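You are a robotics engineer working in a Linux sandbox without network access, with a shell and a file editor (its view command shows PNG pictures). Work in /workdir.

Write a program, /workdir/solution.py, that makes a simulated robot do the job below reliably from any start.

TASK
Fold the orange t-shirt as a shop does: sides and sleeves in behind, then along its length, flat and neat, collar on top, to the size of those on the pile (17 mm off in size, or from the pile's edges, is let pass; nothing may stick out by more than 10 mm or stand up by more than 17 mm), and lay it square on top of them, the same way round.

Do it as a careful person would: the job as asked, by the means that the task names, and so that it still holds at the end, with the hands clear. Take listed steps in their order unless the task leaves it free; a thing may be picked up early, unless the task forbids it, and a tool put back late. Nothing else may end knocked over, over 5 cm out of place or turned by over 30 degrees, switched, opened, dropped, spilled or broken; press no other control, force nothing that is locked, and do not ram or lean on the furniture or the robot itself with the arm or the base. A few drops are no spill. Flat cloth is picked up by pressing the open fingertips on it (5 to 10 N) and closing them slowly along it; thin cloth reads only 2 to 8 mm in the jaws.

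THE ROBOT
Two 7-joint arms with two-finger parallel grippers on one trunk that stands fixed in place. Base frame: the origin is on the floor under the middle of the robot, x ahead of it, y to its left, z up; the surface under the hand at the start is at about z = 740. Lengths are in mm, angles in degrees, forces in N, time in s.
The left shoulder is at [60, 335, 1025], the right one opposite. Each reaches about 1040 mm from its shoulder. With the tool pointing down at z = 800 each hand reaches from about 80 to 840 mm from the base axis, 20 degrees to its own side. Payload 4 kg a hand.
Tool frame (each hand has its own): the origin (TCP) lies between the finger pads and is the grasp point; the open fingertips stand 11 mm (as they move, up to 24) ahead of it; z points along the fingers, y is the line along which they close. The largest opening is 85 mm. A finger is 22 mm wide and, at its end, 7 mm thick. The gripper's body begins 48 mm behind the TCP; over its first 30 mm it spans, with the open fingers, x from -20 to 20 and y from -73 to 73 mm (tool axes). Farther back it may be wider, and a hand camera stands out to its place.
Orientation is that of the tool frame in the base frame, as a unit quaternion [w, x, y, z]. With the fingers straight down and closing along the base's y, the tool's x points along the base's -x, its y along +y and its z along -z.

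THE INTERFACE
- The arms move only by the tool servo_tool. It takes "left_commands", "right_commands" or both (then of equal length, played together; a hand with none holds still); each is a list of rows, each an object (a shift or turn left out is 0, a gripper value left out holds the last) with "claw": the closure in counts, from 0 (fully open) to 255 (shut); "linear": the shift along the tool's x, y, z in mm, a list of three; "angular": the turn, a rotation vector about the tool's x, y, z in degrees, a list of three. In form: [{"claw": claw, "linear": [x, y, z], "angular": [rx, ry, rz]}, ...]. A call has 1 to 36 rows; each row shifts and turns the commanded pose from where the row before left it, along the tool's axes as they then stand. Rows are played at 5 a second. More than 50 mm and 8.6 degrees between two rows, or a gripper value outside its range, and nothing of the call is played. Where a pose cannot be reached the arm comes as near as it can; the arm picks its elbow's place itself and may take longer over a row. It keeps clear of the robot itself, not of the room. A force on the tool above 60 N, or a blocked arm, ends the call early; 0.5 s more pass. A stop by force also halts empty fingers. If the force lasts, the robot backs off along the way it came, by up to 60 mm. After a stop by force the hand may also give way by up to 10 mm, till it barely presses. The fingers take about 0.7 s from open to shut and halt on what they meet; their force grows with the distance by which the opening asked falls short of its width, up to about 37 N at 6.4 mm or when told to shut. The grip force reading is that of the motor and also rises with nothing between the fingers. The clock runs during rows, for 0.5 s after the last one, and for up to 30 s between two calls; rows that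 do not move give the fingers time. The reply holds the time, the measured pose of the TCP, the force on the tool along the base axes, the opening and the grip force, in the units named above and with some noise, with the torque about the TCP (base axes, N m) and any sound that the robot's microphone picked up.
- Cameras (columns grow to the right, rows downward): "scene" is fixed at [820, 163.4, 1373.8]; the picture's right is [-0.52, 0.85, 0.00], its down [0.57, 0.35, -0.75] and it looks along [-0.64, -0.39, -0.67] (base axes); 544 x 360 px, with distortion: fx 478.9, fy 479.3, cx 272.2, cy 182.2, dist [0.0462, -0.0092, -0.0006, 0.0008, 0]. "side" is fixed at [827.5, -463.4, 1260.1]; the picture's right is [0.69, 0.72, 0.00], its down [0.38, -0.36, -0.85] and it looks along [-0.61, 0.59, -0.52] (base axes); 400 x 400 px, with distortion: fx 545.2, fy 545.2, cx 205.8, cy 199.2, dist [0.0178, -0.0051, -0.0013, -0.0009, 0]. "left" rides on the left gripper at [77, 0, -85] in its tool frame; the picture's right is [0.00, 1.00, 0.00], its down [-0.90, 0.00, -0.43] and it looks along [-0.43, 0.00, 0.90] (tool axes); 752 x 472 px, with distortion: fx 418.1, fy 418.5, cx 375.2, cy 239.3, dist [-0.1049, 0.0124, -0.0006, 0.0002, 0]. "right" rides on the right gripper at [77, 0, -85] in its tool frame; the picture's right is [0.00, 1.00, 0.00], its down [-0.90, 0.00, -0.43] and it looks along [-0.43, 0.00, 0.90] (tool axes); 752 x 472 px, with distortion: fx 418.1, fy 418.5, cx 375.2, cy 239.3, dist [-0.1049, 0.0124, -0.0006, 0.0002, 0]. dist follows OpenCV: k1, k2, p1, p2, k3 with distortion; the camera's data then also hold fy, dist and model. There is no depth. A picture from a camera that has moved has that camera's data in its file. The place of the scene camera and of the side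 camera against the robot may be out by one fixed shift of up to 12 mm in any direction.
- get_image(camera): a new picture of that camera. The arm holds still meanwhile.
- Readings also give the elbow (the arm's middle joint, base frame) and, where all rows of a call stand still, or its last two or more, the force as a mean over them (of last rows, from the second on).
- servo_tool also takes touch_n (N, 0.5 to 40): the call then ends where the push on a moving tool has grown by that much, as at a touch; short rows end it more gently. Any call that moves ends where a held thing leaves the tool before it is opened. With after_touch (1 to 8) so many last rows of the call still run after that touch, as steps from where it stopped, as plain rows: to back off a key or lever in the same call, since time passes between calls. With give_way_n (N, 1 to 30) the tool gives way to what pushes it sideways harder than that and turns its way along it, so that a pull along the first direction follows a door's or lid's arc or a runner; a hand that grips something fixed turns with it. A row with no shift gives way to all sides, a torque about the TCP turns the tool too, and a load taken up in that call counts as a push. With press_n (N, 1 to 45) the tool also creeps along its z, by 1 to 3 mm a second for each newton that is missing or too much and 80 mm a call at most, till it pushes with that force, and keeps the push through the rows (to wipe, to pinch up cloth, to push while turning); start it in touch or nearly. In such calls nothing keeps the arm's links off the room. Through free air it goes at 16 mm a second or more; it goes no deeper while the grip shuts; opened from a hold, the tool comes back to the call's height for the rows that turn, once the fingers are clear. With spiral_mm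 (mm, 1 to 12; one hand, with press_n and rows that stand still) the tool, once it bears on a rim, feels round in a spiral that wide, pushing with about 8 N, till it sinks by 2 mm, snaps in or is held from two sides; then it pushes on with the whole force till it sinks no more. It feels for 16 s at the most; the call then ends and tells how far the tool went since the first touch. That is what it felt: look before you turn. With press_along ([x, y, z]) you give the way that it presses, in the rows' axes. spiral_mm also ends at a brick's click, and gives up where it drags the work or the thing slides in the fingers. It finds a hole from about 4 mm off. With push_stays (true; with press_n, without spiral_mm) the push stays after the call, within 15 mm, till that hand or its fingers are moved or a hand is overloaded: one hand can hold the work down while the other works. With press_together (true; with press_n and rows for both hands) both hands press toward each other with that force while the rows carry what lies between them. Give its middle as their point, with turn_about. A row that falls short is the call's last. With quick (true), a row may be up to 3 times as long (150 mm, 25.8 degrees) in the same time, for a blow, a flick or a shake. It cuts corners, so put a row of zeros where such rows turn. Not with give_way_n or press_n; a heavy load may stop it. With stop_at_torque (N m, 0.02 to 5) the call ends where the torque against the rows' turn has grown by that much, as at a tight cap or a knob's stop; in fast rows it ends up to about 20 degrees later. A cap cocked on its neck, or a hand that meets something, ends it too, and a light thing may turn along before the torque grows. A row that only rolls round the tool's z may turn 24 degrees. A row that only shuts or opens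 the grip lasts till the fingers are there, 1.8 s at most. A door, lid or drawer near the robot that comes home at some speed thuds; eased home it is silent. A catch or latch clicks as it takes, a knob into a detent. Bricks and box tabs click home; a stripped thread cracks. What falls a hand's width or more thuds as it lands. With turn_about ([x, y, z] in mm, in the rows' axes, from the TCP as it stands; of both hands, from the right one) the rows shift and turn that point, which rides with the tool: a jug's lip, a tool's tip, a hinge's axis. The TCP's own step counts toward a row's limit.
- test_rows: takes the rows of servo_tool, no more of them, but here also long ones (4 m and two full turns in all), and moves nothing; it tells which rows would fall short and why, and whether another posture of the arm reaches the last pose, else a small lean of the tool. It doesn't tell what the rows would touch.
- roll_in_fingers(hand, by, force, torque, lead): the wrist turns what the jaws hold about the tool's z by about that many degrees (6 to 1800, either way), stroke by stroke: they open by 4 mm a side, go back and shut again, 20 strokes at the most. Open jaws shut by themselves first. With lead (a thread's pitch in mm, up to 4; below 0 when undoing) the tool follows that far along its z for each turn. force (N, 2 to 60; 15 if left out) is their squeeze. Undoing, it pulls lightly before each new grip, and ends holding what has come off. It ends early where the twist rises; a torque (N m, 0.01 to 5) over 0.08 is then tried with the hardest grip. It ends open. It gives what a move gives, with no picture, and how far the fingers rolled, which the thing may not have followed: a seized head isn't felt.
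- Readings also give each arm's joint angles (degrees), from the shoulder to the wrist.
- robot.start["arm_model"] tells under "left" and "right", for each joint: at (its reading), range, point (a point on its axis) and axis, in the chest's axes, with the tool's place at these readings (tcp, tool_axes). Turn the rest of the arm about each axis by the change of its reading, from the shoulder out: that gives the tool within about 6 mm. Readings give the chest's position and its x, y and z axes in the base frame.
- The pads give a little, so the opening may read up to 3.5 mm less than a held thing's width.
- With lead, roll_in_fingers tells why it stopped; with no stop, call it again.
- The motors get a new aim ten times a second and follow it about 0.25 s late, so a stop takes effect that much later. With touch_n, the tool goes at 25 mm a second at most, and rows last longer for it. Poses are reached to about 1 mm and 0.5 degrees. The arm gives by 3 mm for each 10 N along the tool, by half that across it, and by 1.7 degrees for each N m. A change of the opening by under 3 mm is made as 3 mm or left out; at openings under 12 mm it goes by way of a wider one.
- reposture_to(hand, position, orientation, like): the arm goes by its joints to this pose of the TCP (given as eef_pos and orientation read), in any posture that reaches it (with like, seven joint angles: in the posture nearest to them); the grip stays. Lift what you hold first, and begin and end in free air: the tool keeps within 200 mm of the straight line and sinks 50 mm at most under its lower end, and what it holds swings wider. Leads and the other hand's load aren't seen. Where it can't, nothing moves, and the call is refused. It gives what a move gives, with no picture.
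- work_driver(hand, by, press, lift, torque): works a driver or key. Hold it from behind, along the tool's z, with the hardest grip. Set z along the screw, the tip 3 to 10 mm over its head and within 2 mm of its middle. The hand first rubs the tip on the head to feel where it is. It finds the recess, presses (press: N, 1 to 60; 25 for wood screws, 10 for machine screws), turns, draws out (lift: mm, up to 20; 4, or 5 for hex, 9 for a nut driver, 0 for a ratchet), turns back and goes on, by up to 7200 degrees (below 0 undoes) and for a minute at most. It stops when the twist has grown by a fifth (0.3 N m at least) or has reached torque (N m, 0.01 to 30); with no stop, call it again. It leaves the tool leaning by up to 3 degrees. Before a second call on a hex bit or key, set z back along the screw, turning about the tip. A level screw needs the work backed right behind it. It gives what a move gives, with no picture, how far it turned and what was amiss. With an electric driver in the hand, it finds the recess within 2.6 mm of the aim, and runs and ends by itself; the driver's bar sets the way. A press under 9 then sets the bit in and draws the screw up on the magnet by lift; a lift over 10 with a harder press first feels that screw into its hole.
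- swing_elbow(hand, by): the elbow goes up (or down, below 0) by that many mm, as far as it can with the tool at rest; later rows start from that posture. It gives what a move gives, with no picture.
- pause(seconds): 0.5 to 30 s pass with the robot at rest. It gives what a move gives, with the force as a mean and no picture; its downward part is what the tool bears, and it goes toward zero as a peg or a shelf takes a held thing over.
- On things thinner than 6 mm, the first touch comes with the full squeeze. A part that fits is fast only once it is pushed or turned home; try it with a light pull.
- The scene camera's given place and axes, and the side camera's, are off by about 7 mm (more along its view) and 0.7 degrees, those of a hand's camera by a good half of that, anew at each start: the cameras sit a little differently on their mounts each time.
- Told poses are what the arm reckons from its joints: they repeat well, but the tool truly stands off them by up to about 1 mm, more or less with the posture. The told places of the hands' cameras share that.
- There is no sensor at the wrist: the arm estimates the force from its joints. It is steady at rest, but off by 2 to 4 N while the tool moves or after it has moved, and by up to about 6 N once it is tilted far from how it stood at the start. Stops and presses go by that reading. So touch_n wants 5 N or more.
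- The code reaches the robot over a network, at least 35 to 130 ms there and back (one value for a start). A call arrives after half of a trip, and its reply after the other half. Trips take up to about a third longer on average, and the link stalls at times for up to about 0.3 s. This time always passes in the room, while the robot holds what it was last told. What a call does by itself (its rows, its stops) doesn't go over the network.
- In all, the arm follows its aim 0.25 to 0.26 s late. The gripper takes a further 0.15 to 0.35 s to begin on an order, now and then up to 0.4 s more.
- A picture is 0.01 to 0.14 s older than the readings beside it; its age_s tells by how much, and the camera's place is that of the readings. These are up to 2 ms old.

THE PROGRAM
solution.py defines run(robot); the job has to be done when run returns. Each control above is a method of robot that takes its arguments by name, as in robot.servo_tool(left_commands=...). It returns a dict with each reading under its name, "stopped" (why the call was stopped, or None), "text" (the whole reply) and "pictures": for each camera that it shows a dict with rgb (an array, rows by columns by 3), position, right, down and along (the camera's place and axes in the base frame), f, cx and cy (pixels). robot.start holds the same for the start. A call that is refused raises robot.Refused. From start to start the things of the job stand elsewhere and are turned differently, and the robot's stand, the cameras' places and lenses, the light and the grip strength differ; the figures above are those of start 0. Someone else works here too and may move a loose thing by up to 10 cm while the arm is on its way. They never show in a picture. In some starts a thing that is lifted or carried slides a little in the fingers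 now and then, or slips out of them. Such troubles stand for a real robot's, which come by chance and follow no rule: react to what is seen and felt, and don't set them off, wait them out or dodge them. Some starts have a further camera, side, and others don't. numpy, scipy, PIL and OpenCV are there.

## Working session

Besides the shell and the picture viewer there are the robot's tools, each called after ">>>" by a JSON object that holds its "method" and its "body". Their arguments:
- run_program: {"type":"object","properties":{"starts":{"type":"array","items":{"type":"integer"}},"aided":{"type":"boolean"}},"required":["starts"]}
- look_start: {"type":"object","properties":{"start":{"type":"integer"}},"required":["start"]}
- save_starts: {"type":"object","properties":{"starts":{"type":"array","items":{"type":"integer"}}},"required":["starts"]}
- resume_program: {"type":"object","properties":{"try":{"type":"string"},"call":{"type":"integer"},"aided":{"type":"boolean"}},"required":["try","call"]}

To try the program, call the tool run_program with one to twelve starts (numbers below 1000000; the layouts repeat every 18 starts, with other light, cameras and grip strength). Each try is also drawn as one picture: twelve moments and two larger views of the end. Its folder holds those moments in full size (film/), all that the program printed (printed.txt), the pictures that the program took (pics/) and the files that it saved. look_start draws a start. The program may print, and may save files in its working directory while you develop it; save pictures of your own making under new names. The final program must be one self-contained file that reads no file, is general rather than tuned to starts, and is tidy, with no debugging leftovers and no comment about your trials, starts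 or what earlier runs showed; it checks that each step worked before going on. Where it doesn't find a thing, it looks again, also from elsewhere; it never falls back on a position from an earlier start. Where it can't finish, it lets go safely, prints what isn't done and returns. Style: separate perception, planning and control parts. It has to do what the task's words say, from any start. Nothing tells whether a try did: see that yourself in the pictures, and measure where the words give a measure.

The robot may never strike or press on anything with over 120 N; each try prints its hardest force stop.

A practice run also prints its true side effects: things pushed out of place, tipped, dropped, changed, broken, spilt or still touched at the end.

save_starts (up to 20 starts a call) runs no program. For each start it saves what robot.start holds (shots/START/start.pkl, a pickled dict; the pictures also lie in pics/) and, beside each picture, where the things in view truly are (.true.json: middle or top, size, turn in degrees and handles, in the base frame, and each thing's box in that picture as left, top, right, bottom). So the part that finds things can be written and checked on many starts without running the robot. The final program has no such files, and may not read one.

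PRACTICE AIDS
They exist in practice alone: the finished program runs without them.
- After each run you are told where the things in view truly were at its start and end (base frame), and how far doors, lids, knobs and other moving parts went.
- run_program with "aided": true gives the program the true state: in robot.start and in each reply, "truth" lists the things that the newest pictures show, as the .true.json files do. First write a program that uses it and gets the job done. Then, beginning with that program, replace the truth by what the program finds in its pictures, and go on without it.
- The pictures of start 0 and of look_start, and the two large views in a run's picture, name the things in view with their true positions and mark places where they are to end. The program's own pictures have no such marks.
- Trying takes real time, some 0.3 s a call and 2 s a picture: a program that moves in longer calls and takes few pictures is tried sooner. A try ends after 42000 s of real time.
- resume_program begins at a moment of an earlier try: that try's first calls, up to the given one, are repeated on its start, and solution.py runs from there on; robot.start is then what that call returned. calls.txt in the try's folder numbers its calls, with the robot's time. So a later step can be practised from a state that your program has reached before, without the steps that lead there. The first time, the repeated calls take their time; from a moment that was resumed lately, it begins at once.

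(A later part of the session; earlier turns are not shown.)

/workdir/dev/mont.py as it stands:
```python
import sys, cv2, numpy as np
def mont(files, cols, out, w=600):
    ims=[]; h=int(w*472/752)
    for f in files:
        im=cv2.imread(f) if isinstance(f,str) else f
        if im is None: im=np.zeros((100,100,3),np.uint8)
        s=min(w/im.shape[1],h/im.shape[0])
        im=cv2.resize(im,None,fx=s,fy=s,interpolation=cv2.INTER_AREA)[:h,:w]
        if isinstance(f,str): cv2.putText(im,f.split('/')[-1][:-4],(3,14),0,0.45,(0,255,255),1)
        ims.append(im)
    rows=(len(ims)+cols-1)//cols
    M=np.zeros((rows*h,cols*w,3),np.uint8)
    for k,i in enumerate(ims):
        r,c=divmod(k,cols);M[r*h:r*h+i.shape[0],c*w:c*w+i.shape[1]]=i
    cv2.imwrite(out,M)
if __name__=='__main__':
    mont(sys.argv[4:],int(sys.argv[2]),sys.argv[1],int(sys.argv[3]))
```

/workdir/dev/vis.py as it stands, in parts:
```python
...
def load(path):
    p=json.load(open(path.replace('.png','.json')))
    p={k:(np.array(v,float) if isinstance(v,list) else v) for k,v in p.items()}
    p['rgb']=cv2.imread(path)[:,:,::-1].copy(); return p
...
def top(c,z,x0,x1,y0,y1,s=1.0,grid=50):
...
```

>>> {"method": "run_program", "body": {"starts": [0,1,2,3,5,7,9,10,13,14,15,16]}}

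```text
start 0: the program ran to its end; ended at 12 s after 12 calls; force stops 0; side effects: none; picture: runs/004_start0/film.png
truly, at the start (base frame, mm): orange t-shirt middle [488.0, -122.0, 742.0], its own corners (two of the hem, then the upper outer ends) [[292.0, -329.0, 742.0], [229.0, -2.0, 742.0], [553.0, 148.0, 743.0], [648.0, -348.0, 743.0]], the middle of its top edge [687.0, -83.0, 742.0], 100% lying open; folded blue t-shirt middle [442.0, -524.0, 771.0], turned -120.0 degrees; folded teal t-shirt middle [450.0, -521.0, 750.0], turned -123.0 degrees
truly, at the end (base frame, mm): orange t-shirt middle [488.0, -122.0, 742.0], its own corners (two of the hem, then the upper outer ends) [[292.0, -329.0, 742.0], [229.0, -2.0, 742.0], [553.0, 148.0, 743.0], [648.0, -348.0, 743.0]], the middle of its top edge [687.0, -83.0, 742.0], 100% lying open; folded blue t-shirt middle [442.0, -524.0, 771.0], turned -120.0 degrees
{'left': -1.2993666220463496, 'right': 1.1348807660870506}
[1] go t=1.8 real=3 stop=None
      left [ 380.   200.1 1180.6] yaw -0 lean [-0.1  0.1] F [-0.5, 0.6, 0.2] w 85.2 g 0.2 [-7, 7, -34, 71, 4, 103, 154]
      right [ 380.3 -280.1 1180.2] yaw 0 lean [-0.3 -0. ] F [-0.8, -1.2, -1.0] w 85.2 g 0.1 [-50, 8, -69, 74, 8, 103, 162]
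[4] go t=5.1 real=16 stop=None
      left [ 470.1  200.3 1149.1] yaw 90 lean [ 0.5 14.8] F [-1.4, 3.8, -0.1] w 85.2 g 0.0 [-7, 15, -19, 68, -10, 95, 78]
      right [ 469.1 -300.  1148.8] yaw -90 lean [  0.6 -15.1] F [-2.4, 0.3, -0.2] w 85.2 g 0.0 [-37, 20, -46, 67, -1, 98, 83]
[7] go t=8.3 real=24 stop=None
      left [ 619.4  169.3 1161.5] yaw 180 lean [-15.3  -0. ] F [-1.2, 2.7, -2.7] w 85.2 g 0.1 [18, 28, -1, 46, 5, 91, -18]
      right [ 620.7 -229.4 1160.2] yaw -180 lean [-15.2  -0.2] F [-1.0, 1.2, -1.0] w 85.2 g 0.0 [0, 27, -24, 50, 16, 90, -18]
[10] go t=11.8 real=33 stop=None
      left [ 480.   150.9 1119.2] yaw 270 lean [-0.   0.2] F [-1.7, 1.8, -0.1] w 85.2 g 0.0 [31, 20, 14, 64, -5, 96, -109]
      right [ 479.1 -299.5 1120.8] yaw -270 lean [-0.2  0.1] F [-1.3, -0.1, 0.0] w 85.2 g 0.1 [-1, 15, -7, 71, 2, 94, -96]

start 1: the program ran to its end; ended at 12 s after 12 calls; force stops 0; side effects: none; picture: runs/004_start1/film.png
truly, at the start (base frame, mm): orange t-shirt middle [452.0, 63.0, 742.0], its own corners (two of the hem, then the upper outer ends) [[229.0, -115.0, 742.0], [212.0, 218.0, 742.0], [554.0, 321.0, 743.0], [580.0, -183.0, 743.0]], the middle of its top edge [655.0, 74.0, 742.0], 100% lying open; folded blue t-shirt middle [451.0, -435.0, 771.0], turned -117.0 degrees; folded teal t-shirt middle [460.0, -431.0, 750.0], turned -119.0 degrees; glazed planter middle [835.0, 490.0, 825.0], turned -90.0 degrees
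truly, at the end (base frame, mm): orange t-shirt middle [452.0, 63.0, 742.0], its own corners (two of the hem, then the upper outer ends) [[229.0, -115.0, 742.0], [212.0, 218.0, 742.0], [554.0, 321.0, 743.0], [580.0, -183.0, 743.0]], the middle of its top edge [655.0, 74.0, 742.0], 100% lying open; folded blue t-shirt middle [451.0, -435.0, 771.0], turned -117.0 degrees; folded teal t-shirt middle [460.0, -431.0, 750.0], turned -119.0 degrees
{'left': -1.2086008453165746, 'right': 1.255235875579217}
[1] go t=2.0 real=5 stop=None
      left [ 379.5  199.8 1179.9] yaw 0 lean [-0. -0.] F [1.6, -0.6, -1.0] w 85.2 g 0.1 [-22, 10, -56, 71, 9, 103, 149]
      right [ 380.  -280.1 1179.9] yaw 0 lean [-0. -0.] F [0.6, -0.9, 0.0] w 85.2 g 0.0 [-38, 6, -53, 74, 5, 103, 166]
[4] go t=5.3 real=13 stop=None
      left [ 470.5  200.3 1149.4] yaw 90 lean [-0.2 15. ] F [-0.2, -0.7, 0.4] w 85.2 g 0.0 [-19, 17, -36, 68, -4, 94, 73]
      right [ 469.6 -300.1 1150.3] yaw -90 lean [ -0.2 -15.1] F [-0.2, -0.2, 0.0] w 85.2 g 0.0 [-32, 17, -35, 68, -5, 97, 87]
[7] go t=8.6 real=21 stop=None
      left [ 618.9  167.7 1159.8] yaw 180 lean [-14.7   0.2] F [0.2, -0.7, -0.6] w 85.2 g 0.1 [13, 29, -14, 45, 12, 92, -21]
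      right [ 620.9 -230.2 1159.1] yaw -180 lean [-14.6   0. ] F [-0.4, -0.4, -0.3] w 85.2 g 0.2 [5, 26, -15, 50, 11, 90, -16]
[10] go t=11.9 real=32 stop=None
      left [ 480.5  150.4 1120. ] yaw 270 lean [-0.2 -0. ] F [0.8, 0.5, 0.1] w 85.2 g 0.0 [22, 20, -1, 64, 0, 96, -113]
      right [ 479.7 -301.1 1119.2] yaw -270 lean [-0.3  0.2] F [1.4, -0.1, 0.4] w 85.2 g 0.0 [4, 14, -1, 72, 0, 94, -94]

start 2: the program ran to its end; ended at 12 s after 12 calls; force stops 0; side effects: none; picture: runs/004_start2/film.png
truly, at the start (base frame, mm): orange t-shirt middle [502.0, 16.0, 742.0], its own corners (two of the hem, then the upper outer ends) [[252.0, -121.0, 742.0], [292.0, 209.0, 742.0], [646.0, 253.0, 743.0], [586.0, -248.0, 743.0]], the middle of its top edge [703.0, -8.0, 742.0], 100% lying open; folded blue t-shirt middle [385.0, -452.0, 771.0], turned -64.0 degrees; folded teal t-shirt middle [392.0, -446.0, 750.0], turned -67.0 degrees
truly, at the end (base frame, mm): orange t-shirt middle [502.0, 16.0, 742.0], its own corners (two of the hem, then the upper outer ends) [[252.0, -121.0, 742.0], [292.0, 209.0, 742.0], [646.0, 253.0, 743.0], [586.0, -248.0, 743.0]], the middle of its top edge [703.0, -8.0, 742.0], 100% lying open; folded blue t-shirt middle [385.0, -452.0, 771.0], turned -64.0 degrees; folded teal t-shirt middle [392.0, -446.0, 750.0], turned -67.0 degrees
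{'left': -1.2946089257904276, 'right': 1.5264802276407252}
[1] go t=1.8 real=3 stop=None
      left [ 379.7  200.6 1180.6] yaw -0 lean [-0.2  0.1] F [0.6, 1.2, 0.8] w 85.2 g 0.0 [-28, 12, -64, 71, 11, 104, 146]
      right [ 379.9 -280.7 1180.6] yaw 0 lean [-0.2 -0. ] F [0.9, -1.0, 0.6] w 85.2 g 0.1 [-27, 4, -39, 74, 3, 102, 169]
[4] go t=5.0 real=15 stop=None
      left [ 470.3  199.5 1149.6] yaw 90 lean [ 0.2 15. ] F [-3.0, 0.2, 0.4] w 85.2 g 0.1 [-22, 18, -43, 68, -2, 94, 71]
      right [ 469.8 -299.4 1148.5] yaw -90 lean [  0.4 -15.2] F [1.4, 0.3, 0.3] w 85.2 g 0.0 [-25, 16, -25, 68, -9, 98, 90]
[7] go t=8.2 real=24 stop=None
      left [ 619.6  169.8 1159.4] yaw 180 lean [-15.1  -0.1] F [-0.4, -0.2, 1.2] w 85.2 g 0.1 [11, 29, -18, 46, 15, 92, -23]
      right [ 619.9 -229.6 1160.4] yaw -180 lean [-15.2  -0. ] F [-0.2, 1.6, -0.3] w 85.2 g 0.1 [8, 25, -7, 51, 7, 89, -14]
[10] go t=11.4 real=33 stop=None
      left [ 479.9  150.3 1120.3] yaw 270 lean [-0.2  0.3] F [-2.1, -1.4, 0.6] w 85.2 g 0.1 [20, 20, -5, 64, 1, 96, -114]
      right [ 479.7 -301.  1120.6] yaw -270 lean [0.  0.2] F [-0.1, -0.4, 0.1] w 85.2 g 0.1 [10, 15, 9, 71, -2, 94, -92]

start 3: the program ran to its end; ended at 11 s after 12 calls; force stops 0; side effects: none; picture: runs/004_start3/film.png
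truly, at the start (base frame, mm): orange t-shirt middle [530.0, 60.0, 742.0], its own corners (two of the hem, then the upper outer ends) [[379.0, -182.0, 742.0], [252.0, 126.0, 742.0], [540.0, 337.0, 743.0], [732.0, -130.0, 743.0]], the middle of its top edge [717.0, 137.0, 742.0], 100% lying open; folded blue t-shirt middle [403.0, -472.0, 771.0], turned -95.0 degrees; folded teal t-shirt middle [413.0, -474.0, 750.0], turned -98.0 degrees
truly, at the end (base frame, mm): orange t-shirt middle [530.0, 60.0, 742.0], its own corners (two of the hem, then the upper outer ends) [[379.0, -182.0, 742.0], [252.0, 126.0, 742.0], [540.0, 337.0, 743.0], [732.0, -130.0, 743.0]], the middle of its top edge [717.0, 137.0, 742.0], 100% lying open; folded blue t-shirt middle [403.0, -472.0, 771.0], turned -95.0 degrees; folded teal t-shirt middle [413.0, -474.0, 750.0], turned -98.0 degrees
{'left': -1.0629956344154579, 'right': 1.1718460249586968}
[1] go t=1.6 real=2 stop=None
      left [ 379.8  200.3 1179.8] yaw 0 lean [-0.1 -0.1] F [-1.5, 1.4, 1.3] w 85.1 g 0.1 [-28, 12, -66, 71, 12, 104, 145]
      right [ 380.1 -279.3 1180.1] yaw 0 lean [-0.3 -0.1] F [2.2, 0.7, -0.9] w 85.1 g 0.1 [-55, 12, -80, 74, 12, 103, 158]
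[4] go t=4.7 real=10 stop=None
      left [ 470.4  199.3 1149.7] yaw 90 lean [ 0.3 15.4] F [0.9, -0.5, 0.8] w 85.1 g 0.1 [-23, 19, -44, 68, -2, 94, 71]
      right [ 470.2 -300.9 1148.7] yaw -90 lean [  0.3 -14.8] F [0.1, -0.5, 0.1] w 85.1 g 0.0 [-40, 21, -52, 68, 1, 97, 81]
[7] go t=7.9 real=18 stop=None
      left [ 620.   169.9 1160.8] yaw 180 lean [-15.1  -0.1] F [-0.2, 0.5, 0.0] w 85.1 g 0.0 [11, 29, -18, 45, 16, 93, -23]
      right [ 619.5 -229.8 1160.7] yaw -180 lean [-14.9  -0.1] F [-0.6, -1.3, -0.1] w 85.1 g 0.0 [-2, 28, -28, 50, 18, 91, -19]
[10] go t=11.1 real=27 stop=None
      left [ 480.2  149.8 1119.4] yaw 270 lean [-0.1  0.1] F [1.3, -0.3, 0.6] w 85.1 g 0.0 [20, 20, -6, 64, 2, 96, -115]
      right [ 479.7 -300.7 1119.8] yaw -270 lean [-0.1  0.1] F [1.3, -0.2, 0.2] w 85.1 g 0.1 [-3, 15, -10, 71, 3, 94, -96]

start 5: the program ran to its end; ended at 11 s after 12 calls; force stops 0; side effects: none; picture: runs/004_start5/film.png
truly, at the start (base frame, mm): orange t-shirt middle [506.0, 164.0, 742.0], its own corners (two of the hem, then the upper outer ends) [[248.0, 43.0, 742.0], [309.0, 370.0, 742.0], [664.0, 391.0, 742.0], [572.0, -105.0, 743.0]], the middle of its top edge [705.0, 127.0, 742.0], 100% lying open; folded blue t-shirt middle [484.0, -319.0, 771.0], turned -89.0 degrees; folded teal t-shirt middle [494.0, -316.0, 750.0], turned -92.0 degrees
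truly, at the end (base frame, mm): orange t-shirt middle [506.0, 164.0, 742.0], its own corners (two of the hem, then the upper outer ends) [[248.0, 43.0, 742.0], [309.0, 370.0, 742.0], [664.0, 391.0, 742.0], [572.0, -105.0, 743.0]], the middle of its top edge [705.0, 127.0, 742.0], 100% lying open; folded blue t-shirt middle [484.0, -319.0, 771.0], turned -89.0 degrees; folded teal t-shirt middle [494.0, -316.0, 750.0], turned -92.0 degrees
{'left': -1.2538195642219527, 'right': 1.041779190880625}
[1] go t=2.0 real=4 stop=None
      left [ 379.5  199.5 1180.3] yaw 0 lean [-0.1 -0.1] F [-0.3, -0.4, 0.1] w 85.2 g 0.0 [-10, 8, -38, 71, 5, 103, 153]
      right [ 379.4 -280.5 1180.3] yaw 0 lean [-0.3 -0.1] F [-1.2, 1.3, 0.4] w 85.2 g 0.2 [-27, 4, -38, 74, 2, 102, 169]
[4] go t=5.0 real=11 stop=None
      left [ 470.3  199.6 1150. ] yaw 90 lean [ 0.3 15. ] F [-0.1, -0.8, 1.0] w 85.2 g 0.0 [-10, 16, -23, 68, -9, 95, 77]
      right [ 470.5 -300.  1149.2] yaw -90 lean [  0.6 -14.9] F [-1.2, 1.8, 0.5] w 85.2 g 0.0 [-24, 16, -24, 68, -8, 98, 90]
[7] go t=8.1 real=18 stop=None
      left [ 620.   168.7 1160.3] yaw 180 lean [-15.3   0.2] F [-0.1, 1.4, 0.0] w 85.2 g 0.1 [17, 28, -3, 46, 6, 91, -19]
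      right [ 620.4 -229.7 1161.4] yaw -180 lean [-15.3   0. ] F [-0.3, 1.6, 0.7] w 85.2 g 0.0 [9, 25, -6, 51, 6, 89, -14]
[10] go t=11.1 real=27 stop=None
      left [ 479.2  151.8 1120.6] yaw 270 lean [ 0.1 -0.2] F [0.2, -0.3, -0.2] w 85.2 g 0.1 [30, 20, 11, 64, -4, 96, -109]
      right [ 479.8 -300.8 1119.7] yaw -270 lean [ 0.  -0.2] F [-0.3, 1.9, 0.9] w 85.2 g 0.0 [11, 15, 10, 72, -2, 94, -91]

start 7: the program ran to its end; ended at 13 s after 12 calls; force stops 0; side effects: none; picture: runs/004_start7/film.png
truly, at the start (base frame, mm): orange t-shirt middle [506.0, 168.0, 742.0], its own corners (two of the hem, then the upper outer ends) [[246.0, 50.0, 742.0], [311.0, 377.0, 742.0], [668.0, 393.0, 743.0], [569.0, -102.0, 743.0]], the middle of its top edge [705.0, 128.0, 742.0], 100% lying open; folded blue t-shirt middle [357.0, -230.0, 771.0], turned -95.0 degrees; folded teal t-shirt middle [367.0, -232.0, 750.0], turned -97.0 degrees; glazed planter middle [835.0, 590.0, 825.0], turned -90.0 degrees
truly, at the end (base frame, mm): orange t-shirt middle [506.0, 168.0, 742.0], its own corners (two of the hem, then the upper outer ends) [[246.0, 50.0, 742.0], [311.0, 377.0, 742.0], [668.0, 393.0, 743.0], [569.0, -102.0, 743.0]], the middle of its top edge [705.0, 128.0, 742.0], 100% lying open; folded blue t-shirt middle [357.0, -230.0, 771.0], turned -95.0 degrees; folded teal t-shirt middle [367.0, -232.0, 750.0], turned -97.0 degrees
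{'left': -0.7894987435103573, 'right': 1.217263074156243}
[1] go t=2.7 real=4 stop=None
      left [ 379.8  199.8 1180.6] yaw 0 lean [-0. -0.] F [0.8, 0.3, -0.1] w 85.1 g 0.1 [-33, 24, -91, 70, 25, 108, 131]
      right [ 379.6 -280.  1179.9] yaw 0 lean [-0. -0.] F [0.6, 0.2, 0.6] w 85.1 g 0.0 [-10, 3, -20, 75, 1, 103, 170]
[4] go t=5.8 real=13 stop=None
      left [ 469.8  200.1 1149.8] yaw 90 lean [-0.1 15. ] F [0.0, 0.1, 0.5] w 85.1 g 0.1 [-32, 24, -64, 68, 8, 94, 63]
      right [ 470.6 -300.2 1150.4] yaw -90 lean [ -0.1 -15. ] F [-2.9, 0.6, 0.5] w 85.1 g 0.0 [-13, 14, -7, 68, -13, 99, 94]
[7] go t=9.7 real=22 stop=None
      left [ 620.5  170.  1159.9] yaw 180 lean [-15.1   0. ] F [0.6, -0.9, 0.4] w 85.1 g 0.0 [4, 31, -34, 45, 25, 94, -27]
      right [ 619.2 -230.2 1160.5] yaw -180 lean [-15.1   0.1] F [-2.2, 0.5, 1.2] w 85.1 g 0.0 [15, 25, 7, 51, 0, 89, -9]
[10] go t=12.7 real=29 stop=None
      left [ 480.1  149.7 1119.4] yaw 270 lean [ 0.1 -0.1] F [0.2, -0.4, -0.8] w 85.1 g 0.0 [13, 21, -17, 63, 6, 96, -118]
      right [ 479.7 -299.1 1120. ] yaw -270 lean [-0.2 -0. ] F [0.6, 1.4, 0.6] w 85.1 g 0.1 [20, 15, 22, 72, -6, 94, -89]

start 9: the program ran to its end; ended at 12 s after 12 calls; force stops 0; side effects: none; picture: runs/004_start9/film.png
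truly, at the start (base frame, mm): orange t-shirt middle [509.0, 61.0, 742.0], its own corners (two of the hem, then the upper outer ends) [[329.0, -160.0, 742.0], [242.0, 161.0, 742.0], [553.0, 334.0, 743.0], [686.0, -153.0, 743.0]], the middle of its top edge [705.0, 114.0, 742.0], 100% lying open; folded blue t-shirt middle [493.0, -341.0, 771.0], turned -94.0 degrees; folded teal t-shirt middle [503.0, -341.0, 750.0], turned -96.0 degrees
truly, at the end (base frame, mm): orange t-shirt middle [509.0, 61.0, 742.0], its own corners (two of the hem, then the upper outer ends) [[329.0, -160.0, 742.0], [242.0, 161.0, 742.0], [553.0, 334.0, 743.0], [686.0, -153.0, 743.0]], the middle of its top edge [705.0, 114.0, 742.0], 100% lying open; folded blue t-shirt middle [493.0, -341.0, 771.0], turned -94.0 degrees; folded teal t-shirt middle [503.0, -341.0, 750.0], turned -96.0 degrees
{'left': -1.2393605519322364, 'right': 1.2727374882280884}
[1] go t=1.8 real=3 stop=None
      left [ 380.1  199.9 1180. ] yaw 0 lean [-0.2 -0. ] F [1.1, -0.6, 0.9] w 85.1 g 0.0 [-5, 7, -32, 71, 4, 103, 154]
      right [ 380.1 -280.7 1180.4] yaw 0 lean [-0.2 -0.2] F [1.0, 0.7, -1.3] w 85.1 g 0.1 [-16, 3, -27, 74, 1, 102, 170]
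[4] go t=5.0 real=11 stop=None
      left [ 469.9  200.3 1149.2] yaw 90 lean [ 0.2 14.9] F [0.2, -0.2, 2.1] w 85.1 g 0.0 [-6, 15, -17, 68, -10, 95, 78]
      right [ 470.1 -299.6 1149.7] yaw -90 lean [  0.5 -14.9] F [0.8, 0.0, -1.1] w 85.1 g 0.1 [-17, 15, -14, 68, -11, 99, 92]
[7] go t=8.2 real=20 stop=None
      left [ 619.8  170.  1160.8] yaw 180 lean [-14.8   0.3] F [0.6, 0.6, 1.0] w 85.1 g 0.0 [19, 28, 1, 46, 4, 92, -17]
      right [ 619.4 -230.2 1160.4] yaw -180 lean [-15.3   0.3] F [1.3, -0.5, -1.0] w 85.1 g 0.0 [13, 25, 2, 51, 3, 89, -11]
[10] go t=11.4 real=27 stop=None
      left [ 479.8  150.2 1119.8] yaw 270 lean [-0.3 -0.2] F [1.3, 0.4, 0.7] w 85.1 g 0.0 [33, 20, 15, 65, -5, 96, -109]
      right [ 480.3 -300.2 1119.8] yaw -270 lean [-0.2 -0.3] F [0.1, 0.9, -0.2] w 85.1 g 0.1 [16, 15, 17, 72, -5, 94, -90]

start 10: the program ran to its end; ended at 11 s after 12 calls; force stops 0; side effects: none; picture: runs/004_start10/film.png
truly, at the start (base frame, mm): orange t-shirt middle [548.0, 72.0, 742.0], its own corners (two of the hem, then the upper outer ends) [[323.0, -103.0, 742.0], [310.0, 230.0, 742.0], [653.0, 329.0, 743.0], [673.0, -176.0, 743.0]], the middle of its top edge [751.0, 80.0, 742.0], 100% lying open; folded blue t-shirt middle [570.0, -417.0, 771.0], turned -61.0 degrees; folded teal t-shirt middle [576.0, -412.0, 750.0], turned -64.0 degrees
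truly, at the end (base frame, mm): orange t-shirt middle [548.0, 72.0, 742.0], its own corners (two of the hem, then the upper outer ends) [[323.0, -103.0, 742.0], [310.0, 230.0, 742.0], [653.0, 329.0, 743.0], [673.0, -176.0, 743.0]], the middle of its top edge [751.0, 80.0, 742.0], 100% lying open; folded blue t-shirt middle [570.0, -417.0, 771.0], turned -61.0 degrees; folded teal t-shirt middle [576.0, -412.0, 750.0], turned -64.0 degrees
{'left': -1.11185497263304, 'right': 1.0615168579195924}
[1] go t=1.8 real=5 stop=None
      left [ 380.1  200.7 1180.5] yaw 0 lean [-0.3 -0. ] F [2.1, 0.3, -0.6] w 85.0 g 0.0 [-26, 11, -61, 71, 10, 103, 148]
      right [ 379.5 -279.6 1180.3] yaw -0 lean [-0.3 -0.1] F [0.4, -0.6, 0.1] w 85.0 g 0.0 [-40, 5, -55, 74, 4, 102, 166]
[4] go t=4.9 real=13 stop=None
      left [ 469.7  199.8 1148.8] yaw 90 lean [ 0.7 15.1] F [1.7, 1.0, 0.2] w 85.0 g 0.0 [-21, 18, -40, 68, -3, 94, 72]
      right [ 471.3 -300.1 1148.4] yaw -90 lean [  0.3 -14.6] F [1.1, -1.0, -1.2] w 85.0 g 0.0 [-32, 18, -37, 68, -4, 98, 86]
[7] go t=8.0 real=21 stop=None
      left [ 620.1  170.1 1161.1] yaw 180 lean [-15.2  -0.1] F [-0.2, 2.7, 0.3] w 85.0 g 0.0 [12, 29, -16, 46, 14, 92, -23]
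      right [ 618.8 -229.3 1160.4] yaw -180 lean [-14.9  -0.3] F [1.2, -0.8, -0.5] w 85.0 g 0.0 [4, 26, -16, 50, 11, 90, -16]
[10] go t=11.0 real=30 stop=None
      left [ 480.3  150.3 1119.5] yaw 270 lean [-0.3  0. ] F [2.1, 0.4, 0.3] w 85.0 g 0.1 [21, 20, -4, 64, 1, 96, -114]
      right [ 480.3 -301.7 1120.6] yaw -270 lean [-0.2  0.2] F [-0.6, -1.2, -0.6] w 85.0 g 0.1 [3, 15, -2, 71, 1, 94, -94]

start 13: the program ran to its end; ended at 11 s after 12 calls; force stops 0; side effects: none; picture: runs/004_start13/film.png
truly, at the start (base frame, mm): orange t-shirt middle [527.0, 83.0, 742.0], its own corners (two of the hem, then the upper outer ends) [[272.0, -44.0, 742.0], [325.0, 284.0, 742.0], [680.0, 314.0, 743.0], [600.0, -184.0, 743.0]], the middle of its top edge [727.0, 51.0, 742.0], 100% lying open; folded blue t-shirt middle [537.0, -482.0, 771.0], turned -61.0 degrees; folded teal t-shirt middle [543.0, -477.0, 750.0], turned -64.0 degrees
truly, at the end (base frame, mm): orange t-shirt middle [527.0, 83.0, 742.0], its own corners (two of the hem, then the upper outer ends) [[272.0, -44.0, 742.0], [325.0, 284.0, 742.0], [680.0, 314.0, 743.0], [600.0, -184.0, 743.0]], the middle of its top edge [727.0, 51.0, 742.0], 100% lying open; folded blue t-shirt middle [537.0, -482.0, 771.0], turned -61.0 degrees; folded teal t-shirt middle [543.0, -477.0, 750.0], turned -64.0 degrees
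{'left': -1.3444817037621029, 'right': 1.1799836971222035}
[1] go t=1.8 real=3 stop=None
      left [ 379.6  200.4 1180.4] yaw 0 lean [-0.2  0.1] F [0.3, 0.9, 1.6] w 85.2 g 0.1 [-6, 7, -33, 71, 4, 103, 154]
      right [ 380.4 -279.9 1180. ] yaw 0 lean [-0.2 -0.2] F [1.2, 0.8, 0.3] w 85.2 g 0.0 [-34, 5, -47, 74, 3, 102, 168]
[4] go t=4.9 real=12 stop=None
      left [ 469.6  200.4 1149.5] yaw 90 lean [ 0.3 15. ] F [-0.9, -0.6, 0.0] w 85.2 g 0.0 [-7, 15, -18, 68, -10, 95, 78]
      right [ 469.4 -300.4 1149.8] yaw -90 lean [  0.2 -14.9] F [-1.0, -0.8, 2.2] w 85.2 g 0.0 [-29, 17, -31, 68, -6, 98, 88]
[7] go t=8.0 real=22 stop=None
      left [ 620.6  168.6 1160.1] yaw 180 lean [-14.9  -0.1] F [0.0, 1.0, 1.3] w 85.2 g 0.1 [19, 28, 0, 46, 4, 92, -18]
      right [ 619.9 -229.4 1160.5] yaw -180 lean [-14.9  -0.1] F [0.4, 0.5, 1.7] w 85.2 g 0.1 [6, 26, -12, 50, 9, 90, -15]
[10] go t=11.2 real=30 stop=None
      left [ 479.9  150.8 1119.7] yaw 270 lean [-0.2 -0.2] F [0.7, -0.6, 1.0] w 85.2 g 0.0 [32, 20, 15, 65, -5, 96, -109]
      right [ 480.1 -300.3 1119.9] yaw -270 lean [-0.1  0.1] F [0.7, 0.4, 1.6] w 85.2 g 0.1 [7, 15, 4, 71, -1, 94, -93]

start 14: the program ran to its end; ended at 20 s after 13 calls; force stops 0; side effects: none; picture: runs/004_start14/film.png
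truly, at the start (base frame, mm): orange t-shirt middle [515.0, 131.0, 742.0], its own corners (two of the hem, then the upper outer ends) [[323.0, -81.0, 742.0], [254.0, 245.0, 742.0], [575.0, 401.0, 743.0], [680.0, -92.0, 743.0]], the middle of its top edge [713.0, 173.0, 742.0], 100% lying open; folded blue t-shirt middle [414.0, -329.0, 771.0], turned -93.0 degrees; folded teal t-shirt middle [424.0, -329.0, 750.0], turned -96.0 degrees; glazed planter middle [835.0, 590.0, 825.0], turned -90.0 degrees
truly, at the end (base frame, mm): orange t-shirt middle [515.0, 131.0, 742.0], its own corners (two of the hem, then the upper outer ends) [[323.0, -81.0, 742.0], [254.0, 245.0, 742.0], [575.0, 401.0, 743.0], [680.0, -92.0, 743.0]], the middle of its top edge [713.0, 173.0, 742.0], 100% lying open; folded blue t-shirt middle [414.0, -329.0, 771.0], turned -93.0 degrees; folded teal t-shirt middle [424.0, -329.0, 750.0], turned -96.0 degrees
{'left': 358.891412721347, 'right': 1.2474070444090444}
[1] go t=7.8 real=12 stop=None
      left [ 413.4  249.8 1136. ] yaw 78 lean [-0.3 -0.1] F [-0.6, -2.1, -0.9] w 85.1 g 0.1 [21, 6, 10, 79, -1, 95, 90]
      right [ 412.3 -245.5 1131.7] yaw 0 lean [-0. -0.] F [-0.7, 0.1, -0.6] w 85.1 g 0.0 [-16, 9, -35, 78, 5, 94, 161]
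[2] go t=10.3 real=18 stop=None
      left [ 380.1  199.9 1180.6] yaw -0 lean [-0.2  0. ] F [-0.9, -0.4, -1.9] w 85.1 g 0.1 [22, 5, 0, 72, 0, 103, 158]
      right [ 379.8 -280.5 1180.3] yaw 0 lean [-0.1 -0. ] F [-0.4, -0.4, -0.5] w 85.1 g 0.0 [-21, 4, -32, 74, 2, 102, 169]
[5] go t=13.4 real=26 stop=None
      left [ 469.8  199.5 1149.9] yaw 90 lean [ 0.5 15.1] F [0.1, 1.6, 0.4] w 85.1 g 0.1 [19, 14, 18, 69, -20, 97, 86]
      right [ 469.6 -299.8 1149.4] yaw -90 lean [  0.3 -15.1] F [0.2, 0.5, -0.9] w 85.1 g 0.1 [-21, 15, -19, 68, -10, 98, 91]
[8] go t=16.7 real=34 stop=None
      left [ 620.3  169.5 1159.5] yaw 180 lean [-15.1  -0.1] F [-0.4, -0.3, -1.1] w 85.1 g 0.0 [35, 30, 36, 47, -16, 93, -7]
      right [ 620.3 -229.4 1160.6] yaw -180 lean [-15.1  -0. ] F [0.2, -1.0, -0.7] w 85.1 g 0.0 [10, 25, -3, 50, 4, 89, -12]
[11] go t=19.7 real=43 stop=None
      left [ 480.1  150.5 1120.2] yaw 270 lean [-0.2  0.1] F [-2.0, -2.0, -0.6] w 85.1 g 0.2 [55, 25, 56, 66, -21, 99, -95]
      right [ 480.2 -300.6 1119.6] yaw -270 lean [-0.4  0.2] F [-1.5, -0.5, 0.1] w 85.1 g 0.0 [14, 14, 13, 72, -3, 94, -91]

start 15: the program ran to its end; ended at 11 s after 12 calls; force stops 0; side effects: none; picture: runs/004_start15/film.png
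truly, at the start (base frame, mm): orange t-shirt middle [518.0, -46.0, 742.0], its own corners (two of the hem, then the upper outer ends) [[304.0, -234.0, 742.0], [272.0, 97.0, 742.0], [608.0, 216.0, 743.0], [657.0, -286.0, 743.0]], the middle of its top edge [720.0, -27.0, 742.0], 100% lying open; folded blue t-shirt middle [465.0, -445.0, 771.0], turned -65.0 degrees; folded teal t-shirt middle [472.0, -439.0, 750.0], turned -67.0 degrees
truly, at the end (base frame, mm): orange t-shirt middle [518.0, -46.0, 742.0], its own corners (two of the hem, then the upper outer ends) [[304.0, -234.0, 742.0], [272.0, 97.0, 742.0], [608.0, 216.0, 743.0], [657.0, -286.0, 743.0]], the middle of its top edge [720.0, -27.0, 742.0], 100% lying open; folded blue t-shirt middle [465.0, -445.0, 771.0], turned -65.0 degrees; folded teal t-shirt middle [472.0, -439.0, 750.0], turned -67.0 degrees
{'left': -1.2324665555196148, 'right': 1.1557256535957094}
[1] go t=1.6 real=3 stop=None
      left [ 380.4  199.8 1180.5] yaw 0 lean [-0.2  0.2] F [-0.3, 1.1, -2.7] w 85.0 g 0.0 [-15, 8, -45, 71, 6, 103, 152]
      right [ 380.4 -279.8 1180.4] yaw 0 lean [-0.3 -0.1] F [-0.3, -1.0, -0.3] w 85.0 g 0.1 [-52, 9, -73, 74, 9, 103, 161]
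[4] go t=4.7 real=13 stop=None
      left [ 469.5  199.9 1148.4] yaw 90 lean [ 0.4 14.7] F [-0.9, -0.8, -0.7] w 85.0 g 0.1 [-14, 16, -29, 68, -7, 94, 75]
      right [ 469.  -300.4 1148.8] yaw -90 lean [  0.5 -15. ] F [-1.4, -0.4, 0.2] w 85.0 g 0.1 [-38, 20, -48, 68, 0, 98, 83]
[7] go t=7.9 real=21 stop=None
      left [ 619.9  169.  1161.5] yaw 180 lean [-15.4   0.4] F [-1.2, 1.7, -0.8] w 85.0 g 0.1 [15, 28, -8, 46, 9, 91, -20]
      right [ 620.3 -230.4 1160.3] yaw -180 lean [-15.2   0.1] F [-0.1, -0.4, -0.3] w 85.0 g 0.1 [0, 27, -25, 50, 16, 90, -19]
[10] go t=11.0 real=28 stop=None
      left [ 479.8  151.4 1120. ] yaw 270 lean [-0.  -0.2] F [0.7, 0.6, -1.2] w 85.0 g 0.1 [27, 20, 7, 64, -2, 96, -111]
      right [ 480.3 -299.8 1119.9] yaw -270 lean [-0.  -0.2] F [0.1, -2.0, -1.9] w 85.0 g 0.1 [-2, 15, -8, 71, 2, 94, -96]

start 16: the program ran to its end; ended at 14 s after 12 calls; force stops 0; side effects: none; picture: runs/004_start16/film.png
truly, at the start (base frame, mm): orange t-shirt middle [545.0, 121.0, 742.0], its own corners (two of the hem, then the upper outer ends) [[324.0, -58.0, 742.0], [304.0, 274.0, 742.0], [642.0, 379.0, 743.0], [675.0, -123.0, 743.0]], the middle of its top edge [747.0, 134.0, 742.0], 100% lying open; folded blue t-shirt middle [545.0, -359.0, 771.0], turned -112.0 degrees
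truly, at the end (base frame, mm): orange t-shirt middle [545.0, 121.0, 742.0], its own corners (two of the hem, then the upper outer ends) [[324.0, -58.0, 742.0], [304.0, 274.0, 742.0], [642.0, 379.0, 743.0], [675.0, -123.0, 743.0]], the middle of its top edge [747.0, 134.0, 742.0], 100% lying open; folded blue t-shirt middle [545.0, -359.0, 771.0], turned -112.0 degrees; folded teal t-shirt middle [555.0, -355.0, 750.0], turned -114.0 degrees
{'left': -1.0972364531529735, 'right': 1.2029506728670327}
[1] go t=2.7 real=5 stop=None
      left [ 380.3  200.7 1179.1] yaw 0 lean [ 0.1 -0.1] F [-0.1, 1.2, -1.2] w 85.2 g 0.1 [-27, 12, -64, 70, 12, 104, 146]
      right [ 380.3 -279.  1180.1] yaw 0 lean [ 0.  -0.1] F [-1.8, 1.0, 1.5] w 85.2 g 0.0 [14, 2, 6, 75, 0, 103, 172]
[4] go t=6.7 real=15 stop=None
      left [ 469.8  199.3 1151.5] yaw 90 lean [-0.1 15. ] F [1.7, -0.3, -0.2] w 85.2 g 0.1 [-22, 18, -43, 68, -2, 94, 72]
      right [ 468.8 -300.6 1150.9] yaw -90 lean [ -0.1 -14.6] F [-0.4, 0.7, 0.0] w 85.2 g 0.0 [8, 14, 22, 70, -20, 100, 100]
[7] go t=10.0 real=23 stop=None
      left [ 619.6  168.9 1159.9] yaw 180 lean [-15.1   0.2] F [-0.6, 0.6, -0.1] w 85.2 g 0.0 [11, 29, -18, 46, 15, 92, -23]
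      right [ 620. -231. 1160.] yaw -180 lean [-14.9  -0.3] F [0.0, -2.8, 0.8] w 85.2 g 0.1 [30, 27, 37, 52, -16, 91, -1]
[10] go t=13.4 real=33 stop=None
      left [ 479.9  150.8 1120.3] yaw 270 lean [0.2 0.1] F [-0.8, -0.4, 0.2] w 85.2 g 0.1 [20, 20, -5, 64, 1, 96, -114]
      right [ 480.1 -300.3 1120.4] yaw -270 lean [0.1 0.4] F [0.5, 0.1, -0.2] w 85.2 g 0.0 [42, 19, 57, 72, -16, 96, -78]
```

```bash
cd /workdir; for d in runs/004*; do echo $d $(stat -c '%y' $d/solution.py $d/printed.txt | cut -c12-19) $(grep -o 'real=[0-9]*' $d/printed.txt | tail -1) $(grep -c 'OFF\|TEXT' $d/printed.txt); done; cat runs/004_start0/printed.txt
```

```text
runs/004_start0 05:30:16 05:30:51 real=33 0
runs/004_start1 05:30:19 05:30:52 real=32 0
runs/004_start10 05:30:18 05:30:49 real=30 0
runs/004_start13 05:30:21 05:30:52 real=30 0
runs/004_start14 05:29:51 05:30:34 real=43 0
runs/004_start15 05:30:15 05:30:44 real=28 0
runs/004_start16 05:29:50 05:30:25 real=33 0
runs/004_start2 05:29:50 05:30:24 real=33 0
runs/004_start3 05:29:51 05:30:19 real=27 0
runs/004_start5 05:30:20 05:30:48 real=27 0
runs/004_start7 05:29:51 05:30:22 real=29 0
runs/004_start9 05:29:51 05:30:20 real=27 0
{'left': -1.2993666220463496, 'right': 1.1348807660870506}
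[1] go t=1.8 real=3 stop=None
      left [ 380.   200.1 1180.6] yaw -0 lean [-0.1  0.1] F [-0.5, 0.6, 0.2] w 85.2 g 0.2 [-7, 7, -34, 71, 4, 103, 154]
      right [ 380.3 -280.1 1180.2] yaw 0 lean [-0.3 -0. ] F [-0.8, -1.2, -1.0] w 85.2 g 0.1 [-50, 8, -69, 74, 8, 103, 162]
[4] go t=5.1 real=16 stop=None
      left [ 470.1  200.3 1149.1] yaw 90 lean [ 0.5 14.8] F [-1.4, 3.8, -0.1] w 85.2 g 0.0 [-7, 15, -19, 68, -10, 95, 78]
      right [ 469.1 -300.  1148.8] yaw -90 lean [  0.6 -15.1] F [-2.4, 0.3, -0.2] w 85.2 g 0.0 [-37, 20, -46, 67, -1, 98, 83]
[7] go t=8.3 real=24 stop=None
      left [ 619.4  169.3 1161.5] yaw 180 lean [-15.3  -0. ] F [-1.2, 2.7, -2.7] w 85.2 g 0.1 [18, 28, -1, 46, 5, 91, -18]
      right [ 620.7 -229.4 1160.2] yaw -180 lean [-15.2  -0.2] F [-1.0, 1.2, -1.0] w 85.2 g 0.0 [0, 27, -24, 50, 16, 90, -18]
[10] go t=11.8 real=33 stop=None
      left [ 480.   150.9 1119.2] yaw 270 lean [-0.   0.2] F [-1.7, 1.8, -0.1] w 85.2 g 0.0 [31, 20, 14, 64, -5, 96, -109]
      right [ 479.1 -299.5 1120.8] yaw -270 lean [-0.2  0.1] F [-1.3, -0.1, 0.0] w 85.2 g 0.1 [-1, 15, -7, 71, 2, 94, -96]
```

```bash
cd /workdir; python3 - <<'E'
import sys,glob; sys.path.insert(0,'dev')
from vis import *
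from mont import mont
ims=[]
for s in [0,1,2,3,5,7,9,10,13,14,15,16]:
    fs=[f for f in sorted(glob.glob(f'runs/004_start{s}/pics/*.png')) if '000_' not in f]
    st=[]
    for f in fs:
        c=load(f); c['rgb'][300:]=0; c['rgb'][:300]=np.maximum(c['rgb'][:300],1)
        t=top(c,742,100,1100,-900,700,0.38,grid=0).astype(float); t[t.min(2)==0]=np.nan; st.append(t)
    import warnings; warnings.simplefilter('ignore')
    m=np.nan_to_num(np.nanmedian(st,0)).astype(np.uint8)
    for x in range(200,1100,100): cv2.line(m,(0,int((1100-x)*.38)),(8,int((1100-x)*.38)),(0,255,255)); cv2.putText(m,str(x),(10,int((1100-x)*.38)+3),0,.3,(0,255,255))
    for y in range(-800,700,200): cv2.putText(m,str(y),(int((700-y)*.38)-8,10),0,.3,(0,255,255))
    cv2.putText(m,str(s),(560,30),0,.7,(0,255,0),2)
    ims.append(m)
mont(ims,3,'view/a.png',608)
E
```

```text
(no output)
```

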